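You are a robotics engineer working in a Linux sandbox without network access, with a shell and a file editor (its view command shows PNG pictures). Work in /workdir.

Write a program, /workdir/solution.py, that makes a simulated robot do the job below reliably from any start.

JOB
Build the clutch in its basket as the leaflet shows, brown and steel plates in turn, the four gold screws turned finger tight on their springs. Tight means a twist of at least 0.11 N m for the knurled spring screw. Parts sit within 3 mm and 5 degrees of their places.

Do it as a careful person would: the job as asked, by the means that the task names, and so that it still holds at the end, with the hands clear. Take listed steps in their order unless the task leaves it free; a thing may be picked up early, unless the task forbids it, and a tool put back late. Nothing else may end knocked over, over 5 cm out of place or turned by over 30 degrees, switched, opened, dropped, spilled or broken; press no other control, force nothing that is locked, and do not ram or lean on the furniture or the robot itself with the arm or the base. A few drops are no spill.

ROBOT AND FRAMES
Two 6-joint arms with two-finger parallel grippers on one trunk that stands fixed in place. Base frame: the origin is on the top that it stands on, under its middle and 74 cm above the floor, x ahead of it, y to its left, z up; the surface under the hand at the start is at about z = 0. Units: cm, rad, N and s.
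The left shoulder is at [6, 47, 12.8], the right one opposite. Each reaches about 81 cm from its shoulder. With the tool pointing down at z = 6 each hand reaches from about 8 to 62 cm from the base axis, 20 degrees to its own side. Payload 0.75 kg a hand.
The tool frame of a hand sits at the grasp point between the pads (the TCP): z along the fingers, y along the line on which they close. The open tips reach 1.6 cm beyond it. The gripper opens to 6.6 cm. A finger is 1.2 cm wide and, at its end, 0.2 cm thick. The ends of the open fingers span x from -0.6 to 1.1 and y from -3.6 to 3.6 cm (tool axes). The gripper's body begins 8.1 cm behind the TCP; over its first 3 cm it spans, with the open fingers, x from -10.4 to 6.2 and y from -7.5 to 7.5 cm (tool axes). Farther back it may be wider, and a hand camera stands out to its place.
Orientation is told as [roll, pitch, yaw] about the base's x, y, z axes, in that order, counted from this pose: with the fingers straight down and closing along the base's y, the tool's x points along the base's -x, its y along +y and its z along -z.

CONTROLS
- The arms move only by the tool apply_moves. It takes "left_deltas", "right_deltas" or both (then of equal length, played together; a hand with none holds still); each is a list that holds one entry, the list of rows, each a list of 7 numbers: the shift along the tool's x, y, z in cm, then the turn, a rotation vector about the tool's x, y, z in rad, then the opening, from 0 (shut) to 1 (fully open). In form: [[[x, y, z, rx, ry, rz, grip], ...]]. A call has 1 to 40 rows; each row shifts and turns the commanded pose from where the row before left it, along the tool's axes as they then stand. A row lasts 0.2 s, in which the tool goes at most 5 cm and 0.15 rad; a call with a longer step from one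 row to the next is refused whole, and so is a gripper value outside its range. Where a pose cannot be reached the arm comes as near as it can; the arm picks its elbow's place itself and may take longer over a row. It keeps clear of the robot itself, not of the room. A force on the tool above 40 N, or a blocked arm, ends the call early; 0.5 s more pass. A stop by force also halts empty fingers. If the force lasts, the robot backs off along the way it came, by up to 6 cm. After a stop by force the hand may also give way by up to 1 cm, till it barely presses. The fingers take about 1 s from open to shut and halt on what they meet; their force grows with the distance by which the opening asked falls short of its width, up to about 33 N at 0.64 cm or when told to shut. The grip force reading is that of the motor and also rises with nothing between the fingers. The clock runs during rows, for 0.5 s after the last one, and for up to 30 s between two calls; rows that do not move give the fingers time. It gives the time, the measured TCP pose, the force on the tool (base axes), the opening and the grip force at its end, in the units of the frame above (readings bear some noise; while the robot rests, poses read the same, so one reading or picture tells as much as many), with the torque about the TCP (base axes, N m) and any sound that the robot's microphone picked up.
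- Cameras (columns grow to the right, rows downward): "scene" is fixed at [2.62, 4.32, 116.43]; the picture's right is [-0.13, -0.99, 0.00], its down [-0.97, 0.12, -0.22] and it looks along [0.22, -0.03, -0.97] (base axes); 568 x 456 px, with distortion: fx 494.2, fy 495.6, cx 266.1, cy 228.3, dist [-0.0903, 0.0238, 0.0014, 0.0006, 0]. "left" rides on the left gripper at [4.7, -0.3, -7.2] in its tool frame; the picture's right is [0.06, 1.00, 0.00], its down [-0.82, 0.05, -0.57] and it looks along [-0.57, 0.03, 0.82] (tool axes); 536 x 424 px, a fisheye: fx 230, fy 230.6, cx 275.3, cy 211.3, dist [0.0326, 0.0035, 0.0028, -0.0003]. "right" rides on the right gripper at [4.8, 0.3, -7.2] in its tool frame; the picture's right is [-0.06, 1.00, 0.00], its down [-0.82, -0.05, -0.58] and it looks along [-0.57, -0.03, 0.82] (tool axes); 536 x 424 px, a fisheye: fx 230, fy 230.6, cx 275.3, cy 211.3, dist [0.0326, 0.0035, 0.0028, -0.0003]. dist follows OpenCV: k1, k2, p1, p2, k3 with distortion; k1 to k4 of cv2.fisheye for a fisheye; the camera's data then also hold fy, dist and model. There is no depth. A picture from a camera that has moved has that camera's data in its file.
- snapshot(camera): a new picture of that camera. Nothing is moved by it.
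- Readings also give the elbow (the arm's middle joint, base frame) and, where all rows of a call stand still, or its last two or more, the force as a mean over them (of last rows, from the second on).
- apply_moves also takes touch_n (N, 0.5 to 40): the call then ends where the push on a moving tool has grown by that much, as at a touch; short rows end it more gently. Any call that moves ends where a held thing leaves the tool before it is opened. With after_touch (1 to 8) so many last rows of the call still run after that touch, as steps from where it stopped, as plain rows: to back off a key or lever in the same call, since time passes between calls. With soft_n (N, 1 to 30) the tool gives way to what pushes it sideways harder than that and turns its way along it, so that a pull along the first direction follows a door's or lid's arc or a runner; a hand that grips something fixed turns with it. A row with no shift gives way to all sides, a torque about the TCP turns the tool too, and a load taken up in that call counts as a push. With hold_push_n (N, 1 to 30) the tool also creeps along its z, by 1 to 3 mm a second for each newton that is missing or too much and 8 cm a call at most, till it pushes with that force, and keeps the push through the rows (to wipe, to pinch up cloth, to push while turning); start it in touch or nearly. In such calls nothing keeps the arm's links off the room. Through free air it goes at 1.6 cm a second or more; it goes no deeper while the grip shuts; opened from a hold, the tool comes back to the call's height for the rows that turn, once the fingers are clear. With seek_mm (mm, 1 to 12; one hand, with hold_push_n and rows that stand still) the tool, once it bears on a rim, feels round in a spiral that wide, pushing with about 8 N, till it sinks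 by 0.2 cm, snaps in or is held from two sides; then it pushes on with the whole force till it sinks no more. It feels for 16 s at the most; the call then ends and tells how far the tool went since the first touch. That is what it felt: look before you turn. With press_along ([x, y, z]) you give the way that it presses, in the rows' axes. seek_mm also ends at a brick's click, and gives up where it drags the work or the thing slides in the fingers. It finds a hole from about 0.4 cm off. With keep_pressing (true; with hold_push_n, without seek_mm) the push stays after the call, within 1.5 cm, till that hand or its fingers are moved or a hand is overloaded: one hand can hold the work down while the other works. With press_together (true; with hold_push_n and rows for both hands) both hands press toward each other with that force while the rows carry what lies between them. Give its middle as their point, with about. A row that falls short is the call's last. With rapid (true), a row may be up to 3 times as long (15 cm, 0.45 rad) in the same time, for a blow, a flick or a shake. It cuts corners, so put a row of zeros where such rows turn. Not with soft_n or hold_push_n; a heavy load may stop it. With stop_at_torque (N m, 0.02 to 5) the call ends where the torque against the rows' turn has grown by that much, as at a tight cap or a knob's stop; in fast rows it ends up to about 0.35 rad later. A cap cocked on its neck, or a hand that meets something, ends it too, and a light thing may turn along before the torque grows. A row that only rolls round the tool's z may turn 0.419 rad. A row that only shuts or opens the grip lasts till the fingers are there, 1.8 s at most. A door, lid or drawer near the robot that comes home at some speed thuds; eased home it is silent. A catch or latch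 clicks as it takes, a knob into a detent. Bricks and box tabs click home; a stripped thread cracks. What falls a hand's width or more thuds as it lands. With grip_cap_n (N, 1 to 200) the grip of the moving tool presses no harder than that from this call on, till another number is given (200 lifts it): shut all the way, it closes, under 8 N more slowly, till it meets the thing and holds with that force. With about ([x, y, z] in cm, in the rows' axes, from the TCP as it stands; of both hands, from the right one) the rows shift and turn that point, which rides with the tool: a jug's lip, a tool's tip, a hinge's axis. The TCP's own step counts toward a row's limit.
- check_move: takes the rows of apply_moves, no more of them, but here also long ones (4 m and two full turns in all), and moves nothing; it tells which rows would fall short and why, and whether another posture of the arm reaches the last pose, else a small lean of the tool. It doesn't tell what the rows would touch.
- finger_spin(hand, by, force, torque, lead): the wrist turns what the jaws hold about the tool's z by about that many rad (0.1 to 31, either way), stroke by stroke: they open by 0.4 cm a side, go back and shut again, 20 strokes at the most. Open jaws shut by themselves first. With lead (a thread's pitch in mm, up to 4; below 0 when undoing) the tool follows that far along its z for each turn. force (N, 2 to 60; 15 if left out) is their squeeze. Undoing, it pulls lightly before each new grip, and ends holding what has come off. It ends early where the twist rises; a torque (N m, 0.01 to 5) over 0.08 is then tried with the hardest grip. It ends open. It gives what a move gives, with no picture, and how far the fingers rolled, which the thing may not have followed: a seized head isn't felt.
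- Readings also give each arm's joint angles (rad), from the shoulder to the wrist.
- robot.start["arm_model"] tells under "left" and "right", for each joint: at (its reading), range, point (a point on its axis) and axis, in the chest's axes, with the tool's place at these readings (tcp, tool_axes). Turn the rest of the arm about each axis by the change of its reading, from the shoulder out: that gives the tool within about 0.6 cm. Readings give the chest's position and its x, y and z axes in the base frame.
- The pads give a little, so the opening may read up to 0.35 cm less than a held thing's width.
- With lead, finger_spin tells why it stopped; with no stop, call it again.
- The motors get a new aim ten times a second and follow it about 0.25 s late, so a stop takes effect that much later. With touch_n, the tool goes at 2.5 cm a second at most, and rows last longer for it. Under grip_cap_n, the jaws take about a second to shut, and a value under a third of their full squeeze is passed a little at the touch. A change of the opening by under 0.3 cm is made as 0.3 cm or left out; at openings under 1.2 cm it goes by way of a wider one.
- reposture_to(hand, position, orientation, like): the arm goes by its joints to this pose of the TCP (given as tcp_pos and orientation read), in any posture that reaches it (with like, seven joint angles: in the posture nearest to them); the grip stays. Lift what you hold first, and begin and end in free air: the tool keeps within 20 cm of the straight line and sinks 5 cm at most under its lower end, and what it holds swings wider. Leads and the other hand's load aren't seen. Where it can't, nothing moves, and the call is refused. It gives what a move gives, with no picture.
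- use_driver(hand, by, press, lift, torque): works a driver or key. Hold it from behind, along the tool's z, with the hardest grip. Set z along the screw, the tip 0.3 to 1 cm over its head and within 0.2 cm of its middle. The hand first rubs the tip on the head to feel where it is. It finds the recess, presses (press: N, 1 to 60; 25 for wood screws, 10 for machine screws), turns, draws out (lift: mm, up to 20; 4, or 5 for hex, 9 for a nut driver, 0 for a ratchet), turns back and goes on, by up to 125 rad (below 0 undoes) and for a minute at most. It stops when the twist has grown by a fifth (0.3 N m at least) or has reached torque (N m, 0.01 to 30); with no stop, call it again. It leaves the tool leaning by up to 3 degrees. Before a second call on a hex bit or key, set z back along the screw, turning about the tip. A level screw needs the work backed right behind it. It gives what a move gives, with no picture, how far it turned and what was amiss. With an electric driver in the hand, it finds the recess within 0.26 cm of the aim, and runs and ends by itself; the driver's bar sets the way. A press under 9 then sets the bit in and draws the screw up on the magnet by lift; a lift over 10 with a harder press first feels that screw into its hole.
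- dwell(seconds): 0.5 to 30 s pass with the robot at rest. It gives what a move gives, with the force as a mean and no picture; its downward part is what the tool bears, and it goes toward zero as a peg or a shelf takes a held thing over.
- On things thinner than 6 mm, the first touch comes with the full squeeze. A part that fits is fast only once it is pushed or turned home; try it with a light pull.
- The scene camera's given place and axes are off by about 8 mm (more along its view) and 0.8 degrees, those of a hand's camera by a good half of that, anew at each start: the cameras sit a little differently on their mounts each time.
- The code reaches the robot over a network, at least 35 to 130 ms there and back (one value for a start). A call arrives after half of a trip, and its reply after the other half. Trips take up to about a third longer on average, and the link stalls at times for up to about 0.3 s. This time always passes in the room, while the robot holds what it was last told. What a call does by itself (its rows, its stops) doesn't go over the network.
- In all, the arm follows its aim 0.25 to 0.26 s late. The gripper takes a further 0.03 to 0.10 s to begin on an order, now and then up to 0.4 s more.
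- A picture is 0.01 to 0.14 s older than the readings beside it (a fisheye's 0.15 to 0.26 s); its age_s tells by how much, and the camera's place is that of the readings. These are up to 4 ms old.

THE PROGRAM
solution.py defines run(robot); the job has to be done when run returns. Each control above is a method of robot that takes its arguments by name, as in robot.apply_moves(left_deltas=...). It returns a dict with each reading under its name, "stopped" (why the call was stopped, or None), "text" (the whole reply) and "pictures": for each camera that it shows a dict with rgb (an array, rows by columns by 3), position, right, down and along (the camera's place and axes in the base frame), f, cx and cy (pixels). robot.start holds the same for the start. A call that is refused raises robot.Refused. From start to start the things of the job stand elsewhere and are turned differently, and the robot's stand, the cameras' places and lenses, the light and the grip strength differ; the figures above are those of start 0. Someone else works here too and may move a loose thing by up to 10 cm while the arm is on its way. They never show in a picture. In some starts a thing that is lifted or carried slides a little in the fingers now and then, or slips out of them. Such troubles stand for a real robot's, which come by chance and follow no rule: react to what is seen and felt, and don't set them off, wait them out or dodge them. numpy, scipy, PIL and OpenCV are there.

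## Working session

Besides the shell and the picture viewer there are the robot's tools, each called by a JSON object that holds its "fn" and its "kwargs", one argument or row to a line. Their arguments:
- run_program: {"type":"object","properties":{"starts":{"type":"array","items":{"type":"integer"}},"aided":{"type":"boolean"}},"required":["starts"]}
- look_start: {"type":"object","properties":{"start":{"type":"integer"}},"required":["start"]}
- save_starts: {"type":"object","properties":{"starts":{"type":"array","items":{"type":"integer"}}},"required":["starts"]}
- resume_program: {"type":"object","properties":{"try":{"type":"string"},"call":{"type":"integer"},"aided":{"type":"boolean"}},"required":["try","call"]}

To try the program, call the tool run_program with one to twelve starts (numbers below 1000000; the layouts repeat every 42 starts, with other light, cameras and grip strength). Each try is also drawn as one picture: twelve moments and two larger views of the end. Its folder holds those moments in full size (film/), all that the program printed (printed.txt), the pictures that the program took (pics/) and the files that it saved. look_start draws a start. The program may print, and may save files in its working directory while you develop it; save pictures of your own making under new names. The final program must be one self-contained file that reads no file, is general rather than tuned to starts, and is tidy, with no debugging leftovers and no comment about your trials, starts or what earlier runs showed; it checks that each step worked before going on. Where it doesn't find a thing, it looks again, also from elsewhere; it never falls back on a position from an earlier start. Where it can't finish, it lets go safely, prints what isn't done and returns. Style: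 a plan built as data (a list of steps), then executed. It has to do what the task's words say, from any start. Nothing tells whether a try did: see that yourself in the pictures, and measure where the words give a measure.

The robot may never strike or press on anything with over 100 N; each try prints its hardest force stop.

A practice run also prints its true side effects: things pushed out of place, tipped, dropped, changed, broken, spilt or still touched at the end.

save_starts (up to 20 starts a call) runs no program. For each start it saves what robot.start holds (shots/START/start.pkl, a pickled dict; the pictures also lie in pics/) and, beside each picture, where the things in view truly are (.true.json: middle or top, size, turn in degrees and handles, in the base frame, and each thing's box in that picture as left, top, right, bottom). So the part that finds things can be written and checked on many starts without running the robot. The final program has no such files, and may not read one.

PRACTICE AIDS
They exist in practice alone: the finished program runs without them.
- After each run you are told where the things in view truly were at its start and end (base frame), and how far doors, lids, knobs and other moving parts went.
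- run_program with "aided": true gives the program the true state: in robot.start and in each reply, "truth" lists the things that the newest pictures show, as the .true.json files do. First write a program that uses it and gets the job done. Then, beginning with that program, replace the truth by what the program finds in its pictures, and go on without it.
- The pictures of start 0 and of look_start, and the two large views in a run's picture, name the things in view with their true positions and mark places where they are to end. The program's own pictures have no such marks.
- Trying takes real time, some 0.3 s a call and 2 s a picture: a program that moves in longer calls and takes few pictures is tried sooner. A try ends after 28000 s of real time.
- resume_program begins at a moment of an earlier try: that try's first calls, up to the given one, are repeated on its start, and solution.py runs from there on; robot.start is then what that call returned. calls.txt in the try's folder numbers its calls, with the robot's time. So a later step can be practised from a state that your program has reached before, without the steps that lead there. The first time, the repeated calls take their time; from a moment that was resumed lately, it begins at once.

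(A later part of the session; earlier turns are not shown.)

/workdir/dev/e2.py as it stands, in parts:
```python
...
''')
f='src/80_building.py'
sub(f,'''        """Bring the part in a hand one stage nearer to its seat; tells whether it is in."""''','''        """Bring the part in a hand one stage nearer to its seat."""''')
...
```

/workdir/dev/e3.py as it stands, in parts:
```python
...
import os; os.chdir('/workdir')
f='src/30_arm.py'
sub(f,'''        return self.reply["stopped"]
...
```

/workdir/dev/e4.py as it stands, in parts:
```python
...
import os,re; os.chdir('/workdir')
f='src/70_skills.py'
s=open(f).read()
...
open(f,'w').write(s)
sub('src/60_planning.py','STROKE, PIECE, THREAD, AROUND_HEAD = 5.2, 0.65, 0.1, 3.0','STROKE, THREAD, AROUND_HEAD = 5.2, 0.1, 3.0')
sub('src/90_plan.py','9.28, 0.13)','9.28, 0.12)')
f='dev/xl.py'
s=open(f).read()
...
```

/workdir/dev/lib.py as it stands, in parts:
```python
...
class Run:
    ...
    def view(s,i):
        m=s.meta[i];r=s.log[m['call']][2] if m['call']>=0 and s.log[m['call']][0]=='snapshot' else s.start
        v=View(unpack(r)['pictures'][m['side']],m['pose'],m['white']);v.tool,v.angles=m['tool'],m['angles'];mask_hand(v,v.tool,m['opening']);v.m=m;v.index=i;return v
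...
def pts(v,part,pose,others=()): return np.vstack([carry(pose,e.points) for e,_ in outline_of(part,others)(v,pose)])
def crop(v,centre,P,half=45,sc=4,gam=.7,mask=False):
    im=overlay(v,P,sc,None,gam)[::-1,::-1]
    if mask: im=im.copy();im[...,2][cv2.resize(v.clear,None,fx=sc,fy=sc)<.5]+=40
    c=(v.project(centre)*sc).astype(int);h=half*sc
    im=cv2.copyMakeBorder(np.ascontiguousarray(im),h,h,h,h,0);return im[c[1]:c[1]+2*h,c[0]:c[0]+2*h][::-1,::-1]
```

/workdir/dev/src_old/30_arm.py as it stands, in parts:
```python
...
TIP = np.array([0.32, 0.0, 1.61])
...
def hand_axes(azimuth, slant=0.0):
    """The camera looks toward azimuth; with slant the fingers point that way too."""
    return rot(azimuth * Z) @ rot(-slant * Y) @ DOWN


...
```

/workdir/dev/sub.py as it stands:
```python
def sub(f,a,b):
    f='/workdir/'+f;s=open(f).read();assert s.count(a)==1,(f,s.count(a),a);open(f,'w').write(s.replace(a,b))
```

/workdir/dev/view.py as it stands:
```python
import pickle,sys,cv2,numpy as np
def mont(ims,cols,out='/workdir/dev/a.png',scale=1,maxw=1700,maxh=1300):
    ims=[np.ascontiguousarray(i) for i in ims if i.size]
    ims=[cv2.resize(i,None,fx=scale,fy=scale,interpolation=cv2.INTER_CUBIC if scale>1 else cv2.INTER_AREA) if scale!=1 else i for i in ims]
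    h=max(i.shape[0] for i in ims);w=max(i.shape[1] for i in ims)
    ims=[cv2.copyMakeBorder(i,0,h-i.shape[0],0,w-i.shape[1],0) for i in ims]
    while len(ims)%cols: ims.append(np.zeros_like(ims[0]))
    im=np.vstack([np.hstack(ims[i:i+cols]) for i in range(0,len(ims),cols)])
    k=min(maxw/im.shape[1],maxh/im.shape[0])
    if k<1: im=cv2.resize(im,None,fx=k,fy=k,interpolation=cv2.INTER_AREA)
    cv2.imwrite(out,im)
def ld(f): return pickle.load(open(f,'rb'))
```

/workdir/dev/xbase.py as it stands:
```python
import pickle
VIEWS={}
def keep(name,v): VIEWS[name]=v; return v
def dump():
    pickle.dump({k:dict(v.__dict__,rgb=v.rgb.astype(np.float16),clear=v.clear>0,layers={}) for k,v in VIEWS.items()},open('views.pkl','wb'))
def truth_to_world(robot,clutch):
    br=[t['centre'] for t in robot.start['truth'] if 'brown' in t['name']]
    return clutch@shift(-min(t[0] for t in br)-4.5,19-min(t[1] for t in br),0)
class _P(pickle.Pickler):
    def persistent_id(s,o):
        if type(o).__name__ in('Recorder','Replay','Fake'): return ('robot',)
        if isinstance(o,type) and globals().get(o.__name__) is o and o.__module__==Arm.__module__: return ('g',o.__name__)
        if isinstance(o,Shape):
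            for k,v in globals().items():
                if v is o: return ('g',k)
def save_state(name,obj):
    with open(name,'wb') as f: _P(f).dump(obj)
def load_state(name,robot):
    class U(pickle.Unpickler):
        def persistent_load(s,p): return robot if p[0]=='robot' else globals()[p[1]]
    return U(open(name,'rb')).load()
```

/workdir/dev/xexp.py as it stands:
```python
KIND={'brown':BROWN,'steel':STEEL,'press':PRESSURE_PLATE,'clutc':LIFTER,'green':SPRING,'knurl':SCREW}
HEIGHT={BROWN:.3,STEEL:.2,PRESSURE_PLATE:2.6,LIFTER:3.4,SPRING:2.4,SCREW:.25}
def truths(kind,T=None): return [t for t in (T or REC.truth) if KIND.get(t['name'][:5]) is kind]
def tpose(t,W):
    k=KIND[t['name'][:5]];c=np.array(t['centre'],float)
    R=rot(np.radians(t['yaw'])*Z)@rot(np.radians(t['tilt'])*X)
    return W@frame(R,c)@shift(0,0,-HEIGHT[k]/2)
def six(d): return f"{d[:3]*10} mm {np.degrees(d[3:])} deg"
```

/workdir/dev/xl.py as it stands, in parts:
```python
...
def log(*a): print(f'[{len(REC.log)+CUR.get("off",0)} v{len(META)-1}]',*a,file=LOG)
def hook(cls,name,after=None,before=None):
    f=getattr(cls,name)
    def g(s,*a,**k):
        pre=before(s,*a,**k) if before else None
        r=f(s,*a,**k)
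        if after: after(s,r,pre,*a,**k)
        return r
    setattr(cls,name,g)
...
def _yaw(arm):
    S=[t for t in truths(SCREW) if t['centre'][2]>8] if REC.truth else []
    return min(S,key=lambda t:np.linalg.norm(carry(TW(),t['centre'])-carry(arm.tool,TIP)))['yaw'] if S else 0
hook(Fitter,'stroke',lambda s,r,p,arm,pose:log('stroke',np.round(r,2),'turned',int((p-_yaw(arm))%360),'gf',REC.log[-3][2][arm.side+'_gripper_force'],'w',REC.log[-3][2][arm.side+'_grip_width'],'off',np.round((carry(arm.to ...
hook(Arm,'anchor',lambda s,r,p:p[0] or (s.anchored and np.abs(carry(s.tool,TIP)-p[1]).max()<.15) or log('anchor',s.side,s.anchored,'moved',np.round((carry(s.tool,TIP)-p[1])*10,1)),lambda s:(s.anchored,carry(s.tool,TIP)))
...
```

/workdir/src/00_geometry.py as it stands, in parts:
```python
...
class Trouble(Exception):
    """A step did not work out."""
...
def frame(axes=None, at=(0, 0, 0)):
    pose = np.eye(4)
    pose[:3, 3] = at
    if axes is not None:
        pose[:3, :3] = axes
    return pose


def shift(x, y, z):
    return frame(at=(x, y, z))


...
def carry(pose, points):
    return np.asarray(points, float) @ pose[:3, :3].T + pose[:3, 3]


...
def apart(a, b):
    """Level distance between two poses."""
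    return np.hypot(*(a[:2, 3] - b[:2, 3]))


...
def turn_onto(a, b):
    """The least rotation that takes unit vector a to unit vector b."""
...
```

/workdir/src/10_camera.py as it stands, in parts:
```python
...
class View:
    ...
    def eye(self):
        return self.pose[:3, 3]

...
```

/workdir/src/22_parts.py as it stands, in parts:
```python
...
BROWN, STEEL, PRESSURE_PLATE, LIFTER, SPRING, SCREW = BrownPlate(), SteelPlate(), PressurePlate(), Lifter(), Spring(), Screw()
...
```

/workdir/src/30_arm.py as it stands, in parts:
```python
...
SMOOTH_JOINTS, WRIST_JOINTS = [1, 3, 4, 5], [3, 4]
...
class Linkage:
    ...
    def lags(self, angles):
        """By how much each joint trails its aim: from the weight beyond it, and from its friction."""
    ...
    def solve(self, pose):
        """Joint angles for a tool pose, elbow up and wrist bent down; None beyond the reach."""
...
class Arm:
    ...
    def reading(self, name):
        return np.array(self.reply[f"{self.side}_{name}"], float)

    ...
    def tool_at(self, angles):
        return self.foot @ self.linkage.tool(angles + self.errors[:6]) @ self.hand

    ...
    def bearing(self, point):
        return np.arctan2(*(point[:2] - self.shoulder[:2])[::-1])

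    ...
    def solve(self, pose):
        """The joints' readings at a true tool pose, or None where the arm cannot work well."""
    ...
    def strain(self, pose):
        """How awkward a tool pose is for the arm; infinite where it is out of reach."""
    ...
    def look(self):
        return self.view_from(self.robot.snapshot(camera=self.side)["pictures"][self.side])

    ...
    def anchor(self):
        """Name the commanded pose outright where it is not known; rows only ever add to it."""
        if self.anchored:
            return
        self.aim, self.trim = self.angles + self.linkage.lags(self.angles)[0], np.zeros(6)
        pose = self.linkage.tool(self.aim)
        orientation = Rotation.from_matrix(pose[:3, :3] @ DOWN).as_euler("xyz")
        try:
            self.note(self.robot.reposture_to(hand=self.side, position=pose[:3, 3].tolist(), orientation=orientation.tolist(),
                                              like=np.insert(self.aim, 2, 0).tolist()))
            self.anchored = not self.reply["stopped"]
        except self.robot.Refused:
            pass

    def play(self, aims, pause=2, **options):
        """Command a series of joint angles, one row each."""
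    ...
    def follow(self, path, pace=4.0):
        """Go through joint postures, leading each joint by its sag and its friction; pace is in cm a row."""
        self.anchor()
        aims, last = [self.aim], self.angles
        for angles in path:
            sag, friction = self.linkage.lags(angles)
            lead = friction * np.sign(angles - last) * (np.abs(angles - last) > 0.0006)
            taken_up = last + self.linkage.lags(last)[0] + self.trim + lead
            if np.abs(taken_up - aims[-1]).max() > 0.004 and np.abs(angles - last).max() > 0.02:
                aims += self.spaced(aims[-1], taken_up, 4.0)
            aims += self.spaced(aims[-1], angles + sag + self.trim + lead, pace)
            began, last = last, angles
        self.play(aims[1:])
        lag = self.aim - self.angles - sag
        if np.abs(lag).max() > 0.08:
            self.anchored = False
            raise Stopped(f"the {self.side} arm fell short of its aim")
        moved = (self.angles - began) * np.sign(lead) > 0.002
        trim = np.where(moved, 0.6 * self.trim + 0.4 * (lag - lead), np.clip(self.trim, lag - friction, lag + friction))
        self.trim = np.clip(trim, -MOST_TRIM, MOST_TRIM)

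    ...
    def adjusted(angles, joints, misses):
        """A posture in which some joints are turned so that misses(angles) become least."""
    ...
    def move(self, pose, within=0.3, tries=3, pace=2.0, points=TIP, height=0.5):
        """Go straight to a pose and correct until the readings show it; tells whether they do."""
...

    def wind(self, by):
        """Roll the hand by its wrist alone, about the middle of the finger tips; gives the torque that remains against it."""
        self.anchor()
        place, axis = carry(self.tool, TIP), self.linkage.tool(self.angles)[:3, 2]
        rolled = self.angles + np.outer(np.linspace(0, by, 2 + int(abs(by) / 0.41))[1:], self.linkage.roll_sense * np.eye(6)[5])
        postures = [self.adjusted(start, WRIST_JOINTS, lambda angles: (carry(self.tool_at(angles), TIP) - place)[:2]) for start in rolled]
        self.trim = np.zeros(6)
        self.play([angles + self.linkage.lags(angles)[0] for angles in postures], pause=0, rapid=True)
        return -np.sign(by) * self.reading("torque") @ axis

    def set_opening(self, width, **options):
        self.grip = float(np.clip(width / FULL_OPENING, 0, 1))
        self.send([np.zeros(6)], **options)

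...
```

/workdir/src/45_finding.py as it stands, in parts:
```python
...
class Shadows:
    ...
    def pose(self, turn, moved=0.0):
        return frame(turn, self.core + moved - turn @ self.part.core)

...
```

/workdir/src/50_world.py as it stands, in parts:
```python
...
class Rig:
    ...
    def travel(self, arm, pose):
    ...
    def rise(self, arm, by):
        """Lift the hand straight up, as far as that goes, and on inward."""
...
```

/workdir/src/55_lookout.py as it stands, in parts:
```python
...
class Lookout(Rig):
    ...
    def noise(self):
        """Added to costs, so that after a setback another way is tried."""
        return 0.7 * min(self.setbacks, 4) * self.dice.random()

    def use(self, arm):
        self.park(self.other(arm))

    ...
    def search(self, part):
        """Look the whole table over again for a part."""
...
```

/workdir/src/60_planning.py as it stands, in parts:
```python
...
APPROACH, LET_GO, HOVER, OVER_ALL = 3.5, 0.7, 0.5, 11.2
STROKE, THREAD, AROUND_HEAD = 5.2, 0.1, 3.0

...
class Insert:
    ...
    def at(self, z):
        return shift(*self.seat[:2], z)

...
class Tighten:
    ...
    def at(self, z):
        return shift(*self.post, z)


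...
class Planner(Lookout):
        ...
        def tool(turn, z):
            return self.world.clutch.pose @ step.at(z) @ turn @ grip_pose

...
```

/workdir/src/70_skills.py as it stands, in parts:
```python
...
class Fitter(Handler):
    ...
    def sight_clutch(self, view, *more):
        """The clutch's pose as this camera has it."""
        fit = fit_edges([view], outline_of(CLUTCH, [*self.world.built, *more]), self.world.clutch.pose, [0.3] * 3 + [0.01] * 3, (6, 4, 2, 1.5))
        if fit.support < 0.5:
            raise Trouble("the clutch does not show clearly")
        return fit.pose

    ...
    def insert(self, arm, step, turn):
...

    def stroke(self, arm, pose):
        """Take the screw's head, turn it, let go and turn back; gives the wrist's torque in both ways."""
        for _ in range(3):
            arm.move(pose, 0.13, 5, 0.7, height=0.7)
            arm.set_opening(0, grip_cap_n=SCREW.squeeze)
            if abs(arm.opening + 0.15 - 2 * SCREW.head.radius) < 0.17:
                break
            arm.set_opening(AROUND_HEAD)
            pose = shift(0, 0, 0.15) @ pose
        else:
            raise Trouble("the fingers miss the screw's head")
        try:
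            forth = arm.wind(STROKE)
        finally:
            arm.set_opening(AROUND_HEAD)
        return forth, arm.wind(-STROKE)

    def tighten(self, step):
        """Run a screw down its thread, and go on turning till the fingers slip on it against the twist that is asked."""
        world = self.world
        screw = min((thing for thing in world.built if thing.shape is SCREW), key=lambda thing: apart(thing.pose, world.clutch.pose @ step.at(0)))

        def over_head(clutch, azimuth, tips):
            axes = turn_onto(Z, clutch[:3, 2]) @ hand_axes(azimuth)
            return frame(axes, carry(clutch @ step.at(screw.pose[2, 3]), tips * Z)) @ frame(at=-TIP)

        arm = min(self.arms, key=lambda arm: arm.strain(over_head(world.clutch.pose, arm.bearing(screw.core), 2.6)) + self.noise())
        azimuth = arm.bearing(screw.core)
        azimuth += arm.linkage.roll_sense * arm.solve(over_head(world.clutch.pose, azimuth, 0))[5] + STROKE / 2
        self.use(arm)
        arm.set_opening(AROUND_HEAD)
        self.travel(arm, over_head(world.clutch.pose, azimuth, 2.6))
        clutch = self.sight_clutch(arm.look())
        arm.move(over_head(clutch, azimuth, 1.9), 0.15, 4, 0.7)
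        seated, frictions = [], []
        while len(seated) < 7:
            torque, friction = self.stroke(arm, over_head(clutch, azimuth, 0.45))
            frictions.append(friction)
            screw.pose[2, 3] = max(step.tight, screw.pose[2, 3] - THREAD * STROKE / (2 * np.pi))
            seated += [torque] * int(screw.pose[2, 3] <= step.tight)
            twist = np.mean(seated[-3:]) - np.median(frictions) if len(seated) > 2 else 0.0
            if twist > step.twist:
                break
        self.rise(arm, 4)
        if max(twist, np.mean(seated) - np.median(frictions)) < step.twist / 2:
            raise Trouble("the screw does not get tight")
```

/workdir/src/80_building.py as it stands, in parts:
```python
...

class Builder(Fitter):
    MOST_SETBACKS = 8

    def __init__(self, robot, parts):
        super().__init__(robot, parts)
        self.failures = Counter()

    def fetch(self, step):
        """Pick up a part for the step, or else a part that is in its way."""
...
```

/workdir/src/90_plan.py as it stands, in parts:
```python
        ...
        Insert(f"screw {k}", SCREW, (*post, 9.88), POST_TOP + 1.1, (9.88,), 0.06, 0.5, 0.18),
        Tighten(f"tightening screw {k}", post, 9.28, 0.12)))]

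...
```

```bash
cd /workdir; cp -r src dev/src_027; python - <<'E'
import sys;sys.path.insert(0,'dev')
from sub import sub
sub('src/30_arm.py','''        self.play(aims[1:])
        lag = self.aim''','''        self.anchored &= np.abs(last - self.angles).max() < 0.3
        self.play(aims[1:])
        lag = self.aim''')
sub('src/30_arm.py','''"""Name the commanded pose outright where it is not known; rows only ever add to it."""''','''"""Name the commanded pose outright after a stop or a long way; rows only add to it, and their errors add up."""''')
s=open('src/30_arm.py').read()
a=s.index('    def wind(self');b=s.index('    def set_opening')
s=s[:a]+'''    def wind(self, by, place, **options):
        """Roll the hand by its wrist alone, the finger tips about a place; gives the torque that remains against it."""
        self.anchor()
        axis = self.linkage.tool(self.angles)[:3, 2]
        rolled = self.angles + np.outer(np.linspace(0, by, 2 + int(abs(by) / 0.41))[1:], self.linkage.roll_sense * np.eye(6)[5])
        postures = [self.adjusted(start, WRIST_JOINTS, lambda angles: (carry(self.tool_at(angles), TIP) - place)[:2]) for start in rolled]
        try:
            self.play([angles + self.linkage.lags(angles)[0] + self.trim for angles in postures], pause=0, rapid=True, **options)
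        except Stopped:
            if not self.resisted:
                raise
        return -np.sign(by) * self.reading("torque") @ axis

    @property
    def resisted(self):
        return "torque grew" in (self.reply["stopped"] or "")

'''+s[b:]
open('src/30_arm.py','w').write(s)
s=open('src/70_skills.py').read()
a=s.index('    def stroke(self')
s=s[:a].rstrip()+'''


class Tightener(Fitter):
    """Turns the screws, stroke by stroke."""

    @staticmethod
    def has_head(arm):
        return abs(arm.opening + 0.15 - 2 * SCREW.head.radius) < 0.12

    def take_head(self, arm, pose):
        """Shut the fingers on the middle of the screw's head, clear of its flange."""
        for attempt in range(4):
            arm.move(shift(0, 0, 0.08 * attempt) @ pose, 0.13, 5, 0.7, height=0.7)
            arm.set_opening(0, grip_cap_n=SCREW.squeeze)
            if self.has_head(arm) and abs(pose[:3, 0] @ (carry(arm.tool, TIP) - carry(pose, TIP))) < 0.22:
                return
            arm.set_opening(AROUND_HEAD)
        raise Trouble("the fingers miss the screw's head")

    def stroke(self, arm, pose, by, **options):
        """Take the head, turn it, let go and turn back; gives the angle made, whether it met resistance, and the twist."""
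        self.take_head(arm, pose)
        place, began = carry(pose, TIP), arm.angles[5]
        try:
            torque = arm.wind(by, place, **options)
            made, resisted = abs(arm.angles[5] - began), arm.resisted
            if not self.has_head(arm):
                raise Trouble("the screw's head slid out of the fingers")
        finally:
            arm.set_opening(AROUND_HEAD)
        friction = arm.wind(-made, place)
        return made, resisted, torque - friction

    def over_head(self, step, clutch, azimuth, tips):
        """The tool pose with the finger tips on the screw's axis, at a height in the clutch."""
        return frame(turn_onto(Z, clutch[:3, 2]) @ hand_axes(azimuth), carry(clutch @ step.at(tips), np.zeros(3))) @ frame(at=-TIP)

    def tighten(self, step):
        """Run a screw down its thread till it bears, then turn on with the hardest grip, the fingers slipping at the end."""
        clutch = self.world.clutch.pose
        screw = min((thing for thing in self.world.built if thing.shape is SCREW), key=lambda thing: apart(thing.pose, clutch @ step.at(0)))

        def over_head(azimuth, tips):
            axes = turn_onto(Z, clutch[:3, 2]) @ hand_axes(azimuth)
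            return frame(axes, carry(clutch @ step.at(screw.pose[2, 3]), tips * Z)) @ frame(at=-TIP)

        arm = min(self.arms, key=lambda arm: arm.strain(over_head(arm.bearing(screw.core), 2.6)) + self.noise())
        middle = arm.solve(over_head(arm.bearing(screw.core), 2.6))
        if middle is None:
            raise Trouble("no hand reaches the screw")
        azimuth = arm.bearing(screw.core) + arm.linkage.roll_sense * middle[5] + STROKE / 2
        self.use(arm)
        arm.set_opening(AROUND_HEAD)
        self.travel(arm, over_head(azimuth, 2.6))
        clutch = self.sight_clutch(arm.look())
        arm.move(over_head(azimuth, 1.9), 0.15, 4, 0.7)

        halts = 0
        for _ in range(14):
            made, resisted, _ = self.stroke(arm, over_head(azimuth, 0.55), STROKE, stop_at_torque=BEARING_TWIST)
            screw.pose[2, 3] = max(step.tight, screw.pose[2, 3] - THREAD * made / (2 * np.pi))
            halts = halts + 1 if resisted else 0
            if halts > (0 if screw.pose[2, 3] < step.tight + 0.7 * THREAD else 2):
                break
        twists = []
        while len(twists) < 5 or (np.mean(sorted(twists)[-3:]) < 1.3 * step.twist and len(twists) < 10):
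            twists.append(self.stroke(arm, over_head(azimuth, 0.55), LAST_STROKE)[2])
        self.rise(arm, 4)
        if not halts and np.mean(sorted(twists)[-3:]) < step.twist:
            raise Trouble("the screw does not get tight")
        screw.pose[2, 3] = step.tight
'''
a=s.index('    def over_head(self, step');b=s.index('    def tighten(self')
s=s[:a]+s[b:]
open('src/70_skills.py','w').write(s)
sub('src/60_planning.py','STROKE, THREAD, AROUND_HEAD = 5.2, 0.1, 3.0','STROKE, LAST_STROKE, THREAD, AROUND_HEAD, BEARING_TWIST = 5.2, 1.6, 0.1, 3.0, 0.035')
sub('src/80_building.py','class Builder(Fitter)','class Builder(Tightener)')
sub('src/90_plan.py','9.28, 0.12)','9.28, 0.11)')
sub('dev/xl.py','''hook(Fitter,'stroke',lambda s,r,p,arm,pose:log('stroke',np.round(r,2),''','''hook(Tightener,'stroke',lambda s,r,p,arm,pose,*a,**k:log('stroke made %d res %d tw %.2f'%(np.degrees(r[0]),r[1],r[2]),''')
sub('dev/xl.py','''lambda s,arm,*a:_yaw(arm))''','''lambda s,arm,*a,**k:_yaw(arm))''')
sub('dev/xl.py',"int((p-_yaw(arm))%360),'gf',REC.log[-3][2][arm.side+'_gripper_force'],'w',REC.log[-3][2][arm.side+'_grip_width'],","int((p-_yaw(arm)+40)%360-40),'gf',max(l[2][arm.side+'_gripper_force'] for l in REC.log[-4:]),")
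E
cat > dev/t11.py <<'E'
import sys,re,glob
for d in sorted(glob.glob('/workdir/runs/'+sys.argv[1]+'*')):
    print(d.split('/')[-1]);line=None
    for l in open(d+'/log.txt'):
        if '=====' in l or 'END' in l:
            if line: print(line,' | total',tot,'gf',gf)
            line=None
            if 'tightening' in l: line='  ';tot=n=gf=0
        elif line is not None:
            m=re.search(r'stroke made (\d+) res (\d) tw (\S+) turned (\S+) gf (\S+)',l)
            if m:
                t=int(m[4]);tot+=t;gf=m[5]
                if int(m[1])>280 and t>280 and m[2]=='0': line+='.'
                else: line+=f' T{m[1]}/{t}' if m[2]=='1' else f' {t}:{round(float(m[3])*100)}'
            elif 'TROUBLE' in l: line+=' !'+('L' if 'left the tool' in l else 'F' if 'force' in l else 'M' if 'miss' in l else '?')
E
cat src/45_finding.py
```

```text
# ---------------------------------------------------------------- finding things in pictures

class Chart:
    """The pictures laid onto a level plane and averaged."""
    CELL = 0.2

    def __init__(self, views, low, high, z):
        self.points = lattice(np.arange(low[0], high[0], self.CELL), np.arange(low[1], high[1], self.CELL), [z])[:, :, 0]
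        self.sheets = []
        for view in views:
            distance = np.linalg.norm(self.points - view.eye, axis=2)
            pixels = view.project(self.points).astype(np.float32)
            weight = view.sample(view.clear, pixels) * ramp((view.eye[2] - z) / distance, 0.3, 0.7) * (30 / distance) ** 3
            self.sheets.append((view, pixels, weight.astype(np.float32)))
        self.cover = sum(weight for _, _, weight in self.sheets)

    def of(self, colour):
        return sum(weight * view.shows(colour, pixels) for view, pixels, weight in self.sheets) / (self.cover + 0.01)

    def matches(self, shape, turns, least):
        """Scores and level poses, the best first, at which the shape's footprint has its colour and the border round it has not."""
        cells = int((shape.size + shape.border) / self.CELL)
        ticks = self.CELL * np.arange(-cells, cells + 1)
        layer, scores = self.of(shape.colours[0]), []
        for turn in turns:
            gap = shape.footprint(lattice(ticks, ticks, [0])[:, :, 0] @ rot(turn * Z))
            inner, outer = gap < 0, (gap > 0.35 * shape.border) & (gap < shape.border)
            scores.append(cv2.filter2D(layer, -1, inner / inner.sum() - outer / outer.sum(), borderType=cv2.BORDER_REPLICATE))
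        best = np.max(scores, 0)
        peaks = np.argwhere((best > least) & (best == ndimage.maximum_filter(best, int(min(shape.size, 6) / self.CELL) | 1)))
        return [(best[i, j], shift(*self.points[i, j]) @ yawed(turns[np.argmax([score[i, j] for score in scores])]))
                for i, j in sorted(peaks, key=lambda peak: -best[tuple(peak)])]


def best_views(views, points, others, count):
    """The nearest views that show most of the points."""
    near = sorted(views, key=lambda view: np.linalg.norm(view.eye - points.mean(0)))
    near = [view for view in near if view.sees(points).mean() > 0.55][:2 * count]
    return [view for view in near if in_sight(view, points, others).mean() > 0.5][:count]


def find_fixtures(views, shape, chart, others):
    fits = []
    for _, guess in chart.matches(shape, shape.turns, 0.12)[:3 * shape.most]:
        pose = frame(guess[:3, :3], guess[:3, 3] * [1, 1, 0])
        chosen = best_views(views, carry(pose, shape.edges(Z)[0][0].points), [], 4)
        fits.append(fit_edges(chosen, outline_of(shape, others), pose, [1, 1, 0.1, 0.005, 0.005, 0.1], shape.reaches))
    found = []
    for fit in sorted(fits, key=lambda fit: -fit.support):
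        if fit.support > 0.55 and fit.count > 60 and all(thing.distance(carry(fit.pose, Z)) > 3 for thing in found + others):
            found.append(Thing(shape, shift(*fit.pose[:2, 3], 0) @ yawed(heading(fit.pose))))
    return found[:shape.most]


class Shadows:
    """How well a part, turned in various ways about its core, covers its colours in the pictures."""

    def __init__(self, views, part, core, turns):
        self.part, self.core, self.turns = part, core, np.array(turns)
        self.marks = [(view, *self.cast(view)) for view in views]

    def cast(self, view):
        """March a sheaf of rays up to the part; gives where each comes nearest, and its weight for each colour."""
        part = self.part
        reach = np.linalg.norm(part.hull.centres - part.core, axis=1).max() + part.margin
        ticks = np.arange(-reach, reach, part.grain)
        sheaf = lattice(ticks, ticks, [0]).reshape(-1, 3)
        sheaf = sheaf[np.linalg.norm(sheaf, axis=1) < reach] @ turn_onto(Z, unit(self.core - view.eye)).T
        rays = unit(sheaf + self.core - view.eye)
        points, rays = (sheaf - reach * rays) @ self.turns + part.core, rays @ self.turns
        closest, gap = points, np.full(points.shape[:2], np.inf)
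        for _ in range(16):
            ahead = part.distance(points)
            closest, gap = np.where((ahead < gap)[..., None], points, closest), np.minimum(gap, ahead)
            points = points + rays * np.maximum(ahead, 0)[..., None]
        struck = np.argmin([solid.distance(closest) for solid in part.solids], 0)
        offsets = (closest - part.core) @ self.turns.transpose(0, 2, 1)
        seen = view.sees(self.core + offsets)
        hits = {colour: seen & (gap < 0.03) & np.array([own is colour for own in part.colours])[struck] for colour in part.colours}
        border = seen & (gap > 0.08) & (gap < part.margin)
        area = hits[part.colours[0]].sum(1, keepdims=True) + 3
        weights = {colour: 1.5 * hit / area for colour, hit in hits.items()}
        weights[part.colours[0]] = hits[part.colours[0]] / area - border / (border.sum(1, keepdims=True) + 3)
        used = np.argsort(gap >= part.margin, axis=1, kind="stable")[:, :(gap < part.margin).sum(1).max()]
        return np.take_along_axis(offsets, used[..., None], 1), {colour: np.take_along_axis(weight, used, 1) for colour, weight in weights.items()}

    def rate(self, shifts):
        """A score up to about 1 for each shift (rows) and turn (columns)."""
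        scores = 0
        for view, offsets, weights in self.marks:
            slides = view.project(self.core + shifts) - view.project(self.core)
            pixels = view.project(self.core + offsets).astype(np.float32) + slides.astype(np.float32)[:, None, None]
            scores += sum(((view.shows(colour, pixels) - 0.3) * weight).sum(2) for colour, weight in weights.items())
        lowest = [self.part.lowest(self.pose(turn)) for turn in self.turns] + shifts[:, 2:]
        return scores / len(self.marks) - 0.5 * np.maximum(-0.15 - lowest, 0)

    def pose(self, turn, moved=0.0):
        return frame(turn, self.core + moved - turn @ self.part.core)

    def best(self, step, across, upward, count=1):
        """The best poses and their scores within some steps, no two turned alike."""
        level = step * np.arange(-across, across + 1)
        shifts = lattice(level, level, step * np.arange(-upward, upward + 1)).reshape(-1, 3)
        scores = self.rate(shifts) - 0.01 * np.linalg.norm(shifts, axis=1, keepdims=True)
        chosen = []
        for k in np.argsort(-scores.max(0)):
            if len(chosen) < count and all(self.turns[k][:, 2] @ self.turns[j][:, 2] < np.cos(self.part.unlike) for j in chosen):
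                chosen.append(k)
        return [(self.pose(self.turns[k], shifts[scores[:, k].argmax()]), scores[:, k].max()) for k in chosen]


def refit(view, thing, others, pivot, sigma, reaches):
    """Fit a thing to a picture; sigma is the doubt in its pose, along and about the axes of a pivot."""
    offset, outline = inverse(pivot) @ thing.pose, outline_of(thing.shape, others)
    fit = fit_edges([view], lambda view, pose: [(edges.moved(offset), judge) for edges, judge in outline(view, pose @ offset)], pivot, sigma, reaches)
    return replace(fit, pose=fit.pose @ offset)


def fit_held(view, part, held, slides, swings):
    """The best fit of a part in the fingers, tried up to some steps of sliding and swinging from where it was held."""
    pad = view.tool @ frame(at=PAD)
    fits = []
    for slide, swing in product(range(-slides, slides + 1), range(-swings, swings + 1)):
        guess = Thing(part, pad @ nudge([0.1 * slide, 0, 0.05 * slide, 0, 0.065 * swing, 0]) @ frame(at=-PAD) @ held)
        fit = refit(view, guess, [], pad, [0.12, 0.04, 0.07 + 0.04 * slides, 0.03, 0.06, 0.03], part.reaches)
        fits.append((fit.support * min(1, fit.count / 30) - 0.01 * np.hypot(slide, swing), fit))
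    return max(fits, key=lambda entry: entry[0])[1]


def shadow_score(views, part, pose):
    return Shadows(views, part, carry(pose, part.core), [pose[:3, :3]]).rate(np.zeros((1, 3)))[0, 0]


def keyed(views, part, pose):
    """A plate's pose, turned about its axis until its tabs, teeth or holes meet the pictures."""
    marks = [(view, *part.edges(carry(inverse(pose), view.eye))[-1]) for view in views]
    turns = [pose[:3, :3] @ rot(turn * Z) for turn in np.arange(0, 2 * np.pi / part.folds, 0.045)]
    shadows = Shadows(views, part, carry(pose, part.core), turns)
    edges = [np.mean([find_edges(view, edges.moved(shadows.pose(turn)), 2, judge)[2].mean() for view, edges, judge in marks]) for turn in turns]
    return shadows.pose(turns[np.argmax(edges + 2 * shadows.rate(np.zeros((1, 3)))[0])])


def agreed(views, part, pose, others):
    """Each picture is a little off by itself, so the place is the mean of what they show singly."""
    depth = 0.02 if part is SPRING else 0.5
    fits = [fit_edges([view], outline_of(part, others), pose, [0.4, 0.4, depth, 0.01, 0.01, 0.01], (3, 2, 1.5)) for view in views]
    weights = [np.linalg.inv(fit.covariance[:3, :3] + 0.12 ** 2 * np.eye(3)) for fit in fits]
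    return pose @ frame(at=np.linalg.solve(sum(weights), sum(weight @ difference(pose, fit.pose)[:3] for weight, fit in zip(weights, fits))))


def locate(views, part, guess, others, doubt=1.5, finely=True):
    """The pose of a part whose core lies within doubt of the guess, turned in any way; and a score up to about 1."""
    step = 1.5 * part.grain
    (pose, score), = Shadows(views, part, carry(guess, part.core), [guess[:3, :3]]).best(step, round(doubt / step), round(min(doubt, 1.5) / step))
    if score < 0.12:
        return pose, score
    turns = [turn_onto(guess[:3, 2], axis) @ guess[:3, :3] for axis in part.axes]
    results = []
    for pose, _ in Shadows(views, part, carry(pose, part.core), turns).best(part.grain, 1, 1, 4 if finely else 1):
        (pose, score), = Shadows(views, part, carry(pose, part.core), [pose[:3, :3]]).best(part.grain / 2, 3, 3)
        if finely or part.folds:
            sigma = [0.2, 0.2, 0.2, 0.12, 0.12, 0.05]
            if part.folds:
                pose = keyed(views, part, fit_edges(views, outline_of(part, others, slice(1)), pose, sigma, (5, 3, 2)).pose)
            fit = fit_edges(views, outline_of(part, others), pose, sigma, (4, 3, 2, 1.5))
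            pose, score = fit.pose, (2 * shadow_score(views, part, fit.pose) + fit.support) / 3
        results.append((pose, score))
    pose, score = max(results, key=lambda result: result[1])
    return (agreed(views, part, pose, others) if finely else pose), score


def is_taken(thing, others):
    """Whether other things already fill the place of a thing."""
    if isinstance(thing.shape, SmallPart):
        return any(other.distance(thing.core) < 0.35 or (other.shape is SPRING and np.linalg.norm(other.core - thing.core) < 1.2) for other in others)
    return any(np.mean(other.distance(thing.rims) < 0.15) > 0.4 for other in others)


def find_parts(views, part, charts, others, count, rejected=()):
    """Up to count such parts beside the other things, the surest first."""
    found, tried = [], list(rejected)
    for _, guess in sorted((match for chart in charts for match in chart.matches(part, [0.0], 0.14)), key=lambda match: -match[0]):
        thing = Thing(part, guess @ frame(at=-part.core))
        known = others + [earlier for earlier, _ in found]
        if is_taken(thing, known) or any(apart(guess, earlier) < 1.3 for earlier in tried):
            continue
        if len(tried) > len(rejected) + count + 6 or sum(score > 0.62 for _, score in found) >= count:
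            break
        tried.append(guess)
        chosen = best_views(views, thing.rims, others, 4)
        if len(chosen) > 1:
            thing.pose, score = locate(chosen, part, thing.pose, others, finely=False)
            if score > part.least_score and not is_taken(thing, known):
                found.append((thing, score))
    return [thing for thing, _ in sorted(found, key=lambda entry: -entry[1])[:count]]
```

```bash
cd /workdir; sed -n 1,145p src/22_parts.py; cat src/50_world.py
```

```text
# ---------------------------------------------------------------- the parts (z is up as they are built in)

POSTS = 1.905 * np.array([[1, 1], [-1, 1], [-1, -1], [1, -1]])


@dataclass(eq=False)
class Grip:
    """A way to hold a part: the tool's pose in the part's frame."""
    pose: np.ndarray
    width: float
    cost: float
    upper: bool = True
    on_table: bool = False


def both_ways(*slants):
    return (0.0, *slants, *np.negative(slants))


class Part(Shape):
    """A loose part. Its first solid has its main colour; stances are the leans at which it stays put."""
    stances = (0.0,)
    squeeze, clear_support = 200, 0.6

    def __init__(self):
        super().__init__()
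        self.symmetries = [yawed(2 * np.pi * k / (self.folds or 24)) for k in range(self.folds or 24)]
        self.hull = Balls.at(np.vstack([arc(solid.radius, z, 8 + 2 * int(solid.radius)).points
                                        for solid in self.solids for z in (solid.low, solid.high)]))
        self.grips = list(self.list_grips())

    def lowest(self, pose):
        """The height of its lowest point."""
        return pose[2, 3] + min(z * pose[2, 2] - solid.radius * np.sin(lean(pose)) for solid in self.solids for z in (solid.low, solid.high))


class Plate(Part):
    grain, margin, border, unlike, least_score = 0.3, 0.7, 1.5, 0.2, 0.5
    leads, reaches = arc(4.5, 0, 4).points, (8, 5, 3, 2, 1.5)
    axes = np.array([Z] + [rot(turn * Z) @ rot(tilt * X) @ Z for tilt, count in ((0.11, 6), (0.22, 12), (0.36, 14))
                           for turn in np.arange(count) * 2 * np.pi / count])

    def footprint(self, points):
        return self.solids[0].distance(points + self.core)


class Ring(Plate):
    """It is pinched across its band, at one of its holds: angle, inner and outer radius, cost."""
    INNER, OUTER = 4.33, 5.5

    def list_grips(self):
        for angle, inner, outer, cost in self.holds:
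            for side in (-np.pi / 2, np.pi / 2):
                def pinch(slant, tips):
                    return yawed(angle) @ frame(hand_axes(side, slant), ((inner + outer) / 2, 0, tips)) @ frame(at=-TIP)

                for slant in (*both_ways(0.15, 0.3), 0.45, 0.6):
                    yield Grip(pinch(slant, -0.15), outer - inner, cost + 2 * abs(slant))
                for slant in both_ways(0.1):
                    yield Grip(pinch(slant, 0.5 * abs(slant)), outer - inner, cost + 4 + 20 * abs(slant), on_table=True)


class BrownPlate(Ring):
    name, folds, core, colours = "brown plate", 8, 0.15 * Z, (brown, grey)
    solids = Tube(Ring.OUTER, 0, 0.3, Ring.INNER), Lugs(6.3, 0.04, 0.26, 5.5, folds=8, half=0.59)
    holds = (0, Ring.INNER, 6.3, 0), (np.pi / 8, Ring.INNER, Ring.OUTER, 1)
    band = arc(5.52, 0.3, 5, 0.25).around(8, np.pi / 8) + arc(Ring.INNER, 0.3, 48).reversed()
    tabs = (line((6.3, -0.59, 0.26), (6.3, 0.59, 0.26), 4) + line((6.3, 0.59, 0.26), (5.5, 0.59, 0.26), 3, 0.25).mirrored()).around(8)

    def edges(self, eye):
        return [(self.band, None), (self.tabs, None)]


class SteelPlate(Ring):
    name, folds, core, colours = "steel plate", 6, 0.1 * Z, (grey, grey)
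    solids = Tube(Ring.OUTER, 0, 0.2, Ring.INNER), Lugs(4.4, 0, 0.2, 3.95, folds=6, phase=np.pi / 6, half=0.5)
    holds = (*((angle, Ring.INNER, Ring.OUTER, abs(angle)) for angle in both_ways(np.pi / 12)), (np.pi / 6, 3.95, Ring.OUTER, 1))
    band = arc(Ring.OUTER, 0.2, 56) + arc(Ring.INNER, 0.2, 6, 0.36).around(6).reversed()
    teeth = (line((3.95, 0.5, 0.2), (3.95, -0.5, 0.2), 4) + line((4.33, 0.5, 0.2), (3.95, 0.5, 0.2), 2, 0.35).mirrored()).around(6, np.pi / 6)

    def edges(self, eye):
        return [(self.band, None), (self.teeth, None)]


class PressurePlate(Plate):
    name, folds, core, colours = "pressure plate", 4, 0.6 * Z, (grey, grey)
    solids = disc, boss = Tube(5.5, 0, 0.8), Tube(1.29, 0.8, 2.6)
    holes = arc(0.61, 0.8, 14, centre=POSTS[0]).around(4) + arc(0.67, 2.6, 14)

    def edges(self, eye):
        return [(self.disc.edges(eye, 48), None), (self.boss.edges(eye, 20), None), (self.holes, darker_inside)]

    def list_grips(self):
        for azimuth in np.arange(6) * np.pi / 12:
            for slant in (*both_ways(0.12, 0.3), 0.45, 0.6, 0.75):
                yield Grip(frame(hand_axes(azimuth, slant), 1.8 * Z) @ frame(at=-PAD), 2 * self.boss.radius, 1.5 * abs(slant - 0.1))


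class SmallPart(Part):
    """It is round and has two holds, an upper and a lower one: the solid and the height of the pads."""
    folds, grain, margin, border, unlike, least_score = 0, 0.17, 0.35, 1.5, 0.5, 0.3
    leads, reaches = np.zeros((1, 3)), (2.5, 2, 1.5)
    axes = np.array([rot(turn * Z) @ rot(tilt * X) @ Z for tilt in np.linspace(0, np.pi, 11)
                     for turn in np.linspace(0, 2 * np.pi, max(1, round(18 * np.sin(tilt))), endpoint=False)])

    def footprint(self, points):
        return np.linalg.norm(points, axis=-1) - 0.85

    def list_grips(self):
        for (solid, height), way in zip(self.holds, (1, -1)):
            wider = [other for other in self.solids if other.radius > solid.radius]
            for slant in both_ways(0.12, 0.3, 0.45, 0.6, 0.75, 0.9, 1.1, 1.33, 1.57):
                for z in np.arange(height, solid.high + 0.2 if way > 0 else solid.low - 0.2, 0.05 * way):
                    pose = frame(hand_axes(0, slant + np.pi * (way < 0)), z * Z) @ frame(at=-PAD)
                    if all(other.distance(fingers(2 * solid.radius).moved(pose).centres).min() > 0.2 for other in wider):
                        yield Grip(pose, 2 * solid.radius, abs(slant - 0.1) + 3 * abs(z - height), way > 0)
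                        break


class Lifter(SmallPart):
    name, core, colours, stances = "lifter", 1.9 * Z, (grey, grey, grey), (0.0, 1.88)
    solids = pin, flange, stem = Tube(0.58, 1.65, 3.22), Tube(1.11, 1.43, 1.65), Tube(0.37, 0, 1.43)
    holds = (pin, 2.75), (stem, 0.7)

    def edges(self, eye):
        tip = arc(0.457, 3.42, 16)
        return [(self.stem.edges(eye, 12) + self.flange.thin_edges(eye, 32) + self.pin.edges(eye, 20) + tip, None)]


class Spring(SmallPart):
    name, core, colours, stances, squeeze = "spring", 1.2 * Z, (green,), (0.0, np.pi / 2), 15
    solids = coil, = Tube(0.85, 0.06, 2.34, 0.62),
    holds = (coil, 1.75), (coil, 0.45)
    axes = SmallPart.axes[SmallPart.axes[:, 2] > -0.01]

    def __init__(self):
        super().__init__()
        self.symmetries += [turn @ frame(DOWN, 2 * self.core) for turn in self.symmetries]

    def edges(self, eye):
        (top, top_bore), (bottom, bottom_bore) = wire_ring(eye, 0.727, 0.126, 2.22, 1), wire_ring(eye, 0.727, 0.126, 0.18, -1)
        return [(top + bottom + flanks(eye, 0.854, 0.15, 2.25, 8), green_ends), (top_bore + bottom_bore, None)]


class Screw(SmallPart):
# ---------------------------------------------------------------- what is on the table, and ways between it

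class World:
    def __init__(self, arms, parts):
        self.clutch, self.parts, self.mirages = None, parts, {part: [] for part in parts}
        self.fixtures = [Thing(MAST, np.eye(4))] + [Thing(ARM_FOOT, shift(*arm.shoulder[:2], 0)) for arm in arms]
        self.forbidden, self.built, self.loose = [], [], []

    @property
    def standing(self):
        return ([self.clutch] if self.clutch else []) + self.fixtures + self.built

    @property
    def things(self):
        return self.standing + self.loose

    def missing(self, part):
        return self.parts.count(part) - sum(thing.shape is part for thing in self.built + self.loose)

    def besides(self, thing):
        return [other for other in self.things if other is not thing]

    def keep_out(self, height, behind):
        """Until the table has been looked over, count it as covered to a height, and as high as the leaflet from some x on."""
        covered = Shape(Block((0, 0, 0), (100, 100, height)), Block((behind + 50, 0, 0), (50, 100, LEAFLET.TOP)))
        self.forbidden = [Thing(OFF_LIMITS, np.eye(4)), Thing(covered, np.eye(4))]

    def gaps(self, balls, skip=None, extra=(), floor=0.0):
        """The balls' distances from the floor (first row) and from each thing that is near."""
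        rows = [balls.centres[:, 2] - balls.radii - floor]
        for thing in (*self.things, *self.forbidden, *extra):
            near = np.linalg.norm(balls.centres - thing.pose[:3, 3], axis=1) - balls.radii < thing.shape.size + 6
            if thing is not skip and near.any():
                rows.append(np.full(len(near), 6.0))
                rows[-1][near] = thing.distance(balls.centres[near]) - balls.radii[near]
        return np.array(rows)


class Rig:
    """Both arms, moving through the room without touching anything."""
    CRUISE, CLUTTER = 13.0, 2.5

    def __init__(self, robot, parts):
        self.robot = robot
        self.arms = [Arm(robot, side) for side in ("right", "left")]
        self.world = World(self.arms, parts)
        self.dice = np.random.default_rng(0)

    def other(self, arm):
        return self.arms[arm is self.arms[0]]

    def other_body(self, arm):
        other = self.other(arm)
        return Thing(Shape(other.hull(other.angles)), np.eye(4))

    def room_at(self, arm, postures):
        hulls = [arm.hull(angles) for angles in postures]
        balls = Balls(np.vstack([hull.centres for hull in hulls]), np.concatenate([hull.radii for hull in hulls]))
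        return self.world.gaps(balls, extra=[self.other_body(arm)], floor=self.CLUTTER).min(0).reshape(len(hulls), -1).min(1)

    @staticmethod
    def raised(arm, pose, by):
        """A pose higher up, drawn in toward the shoulder as far as the arm needs it."""
        inward = -rot(arm.bearing(pose[:3, 3]) * Z) @ X
        poses = (frame(at=by * Z + back * inward) @ pose for back in np.arange(0, 16, 0.5))
        return next((pose for pose in poses if arm.solve(pose) is not None), None)

    def ways(self, arm, goal):
        """Ways to a posture, the plainest first."""
        def above(angles):
            pose = self.raised(arm, arm.tool_at(angles), max(2.0, self.CRUISE - np.min(arm.hull(angles).centres[:, 2])))
            return [] if pose is None else [arm.solve(pose)]

        def drawn_in(angles, height):
            bearing = arm.bearing(arm.tool_at(angles)[:3, 3])
            home = arm.solve(frame(hand_axes(bearing), arm.shoulder * [1, 1, 0] + rot(bearing * Z) @ [27, 0, height]))
            return [] if home is None else [np.r_[home[:5], angles[5]]]

        leave, arrive = above(arm.angles), above(goal)
        yield from ([goal], leave + [goal], arrive + [goal], leave + arrive + [goal])
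        for height in (24, 16, 30):
            for first, last in (([], []), (leave, []), ([], arrive), (leave, arrive)):
                yield first + drawn_in(arm.angles, height) + drawn_in(goal, height) + last + [goal]
        for count in range(240):
            via = arm.angles + (goal - arm.angles) * self.dice.random(6) + 0.25 * self.dice.normal(size=6)
            if arm.strain(arm.tool_at(via)) < 6:
                yield leave * (count % 4 > 1) + [via] + arrive * (count % 2) + [goal]

    def travel(self, arm, pose):
        goal = arm.solve(pose)
        if goal is None:
            raise Trouble(f"the {arm.side} arm cannot reach a pose")
        best, best_lack = None, 1.5
        for count, way in enumerate(self.ways(arm, goal)):
            stops = [arm.angles, *way]
            postures = np.vstack([np.linspace(a, b, 2 + int(np.linalg.norm((b - a) * LEVERS) / 2)) for a, b in zip(stops, stops[1:])])
            gone = np.r_[0, np.cumsum(np.linalg.norm(np.diff(postures, axis=0) * LEVERS, axis=1))]
            room = self.room_at(arm, postures)
            wanted = np.minimum(2.8, np.minimum(room[0] + 0.15 * gone, room[-1] + 0.15 * (gone[-1] - gone)) - 0.2)
            lack = np.max(wanted - room)
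            if lack < best_lack and room.min() > min(0.3, room[0] - 0.1, room[-1] - 0.1):
                best, best_lack = way, lack
            if best_lack <= 0.01 * count:
                break
        if best is None:
            raise Trouble(f"the {arm.side} arm finds no free way")
        arm.follow(best, 3.0 if arm.load else 4.0)

    def park(self, arm):
        outward = np.sign(arm.shoulder[1]) * 0.1
        pose = frame(hand_axes(outward), arm.shoulder * [1, 1, 0] + rot(outward * Z) @ [20, 0, 24])
        if arm.miss(pose) > 4:
            self.travel(arm, pose)

    def rise(self, arm, by):
        """Lift the hand straight up, as far as that goes, and on inward."""
        start = arm.tool
        straight = [height for height in np.arange(by, 0.4, -0.5) if arm.solve(shift(0, 0, height) @ start) is not None]
        if straight:
            arm.move(shift(0, 0, straight[0]) @ start, 0.2, 1, 1.2)
        slanting = self.raised(arm, start, by)
        if (not straight or straight[0] < by - 0.1) and slanting is not None:
            arm.move(slanting, 0.2, 1, 1.2)
```

```bash
cd /workdir/dev; python - <<'E'
from lib import *
R=Run('027_start6')
ims=[]
for i in (179,180,181,182,183,184):
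    v=R.view(i)
    if i<182: pose=R.meta[180]['located'][1]
    else: pose=v.tool@R.meta[i+1]['held']
    ims.append(crop(v,carry(pose,SCREW.core),[pts(v,SCREW,pose)],36 if i<182 else 48,5 if i<182 else 4))
mont(ims,3)
E
```

```text
(no output)
```

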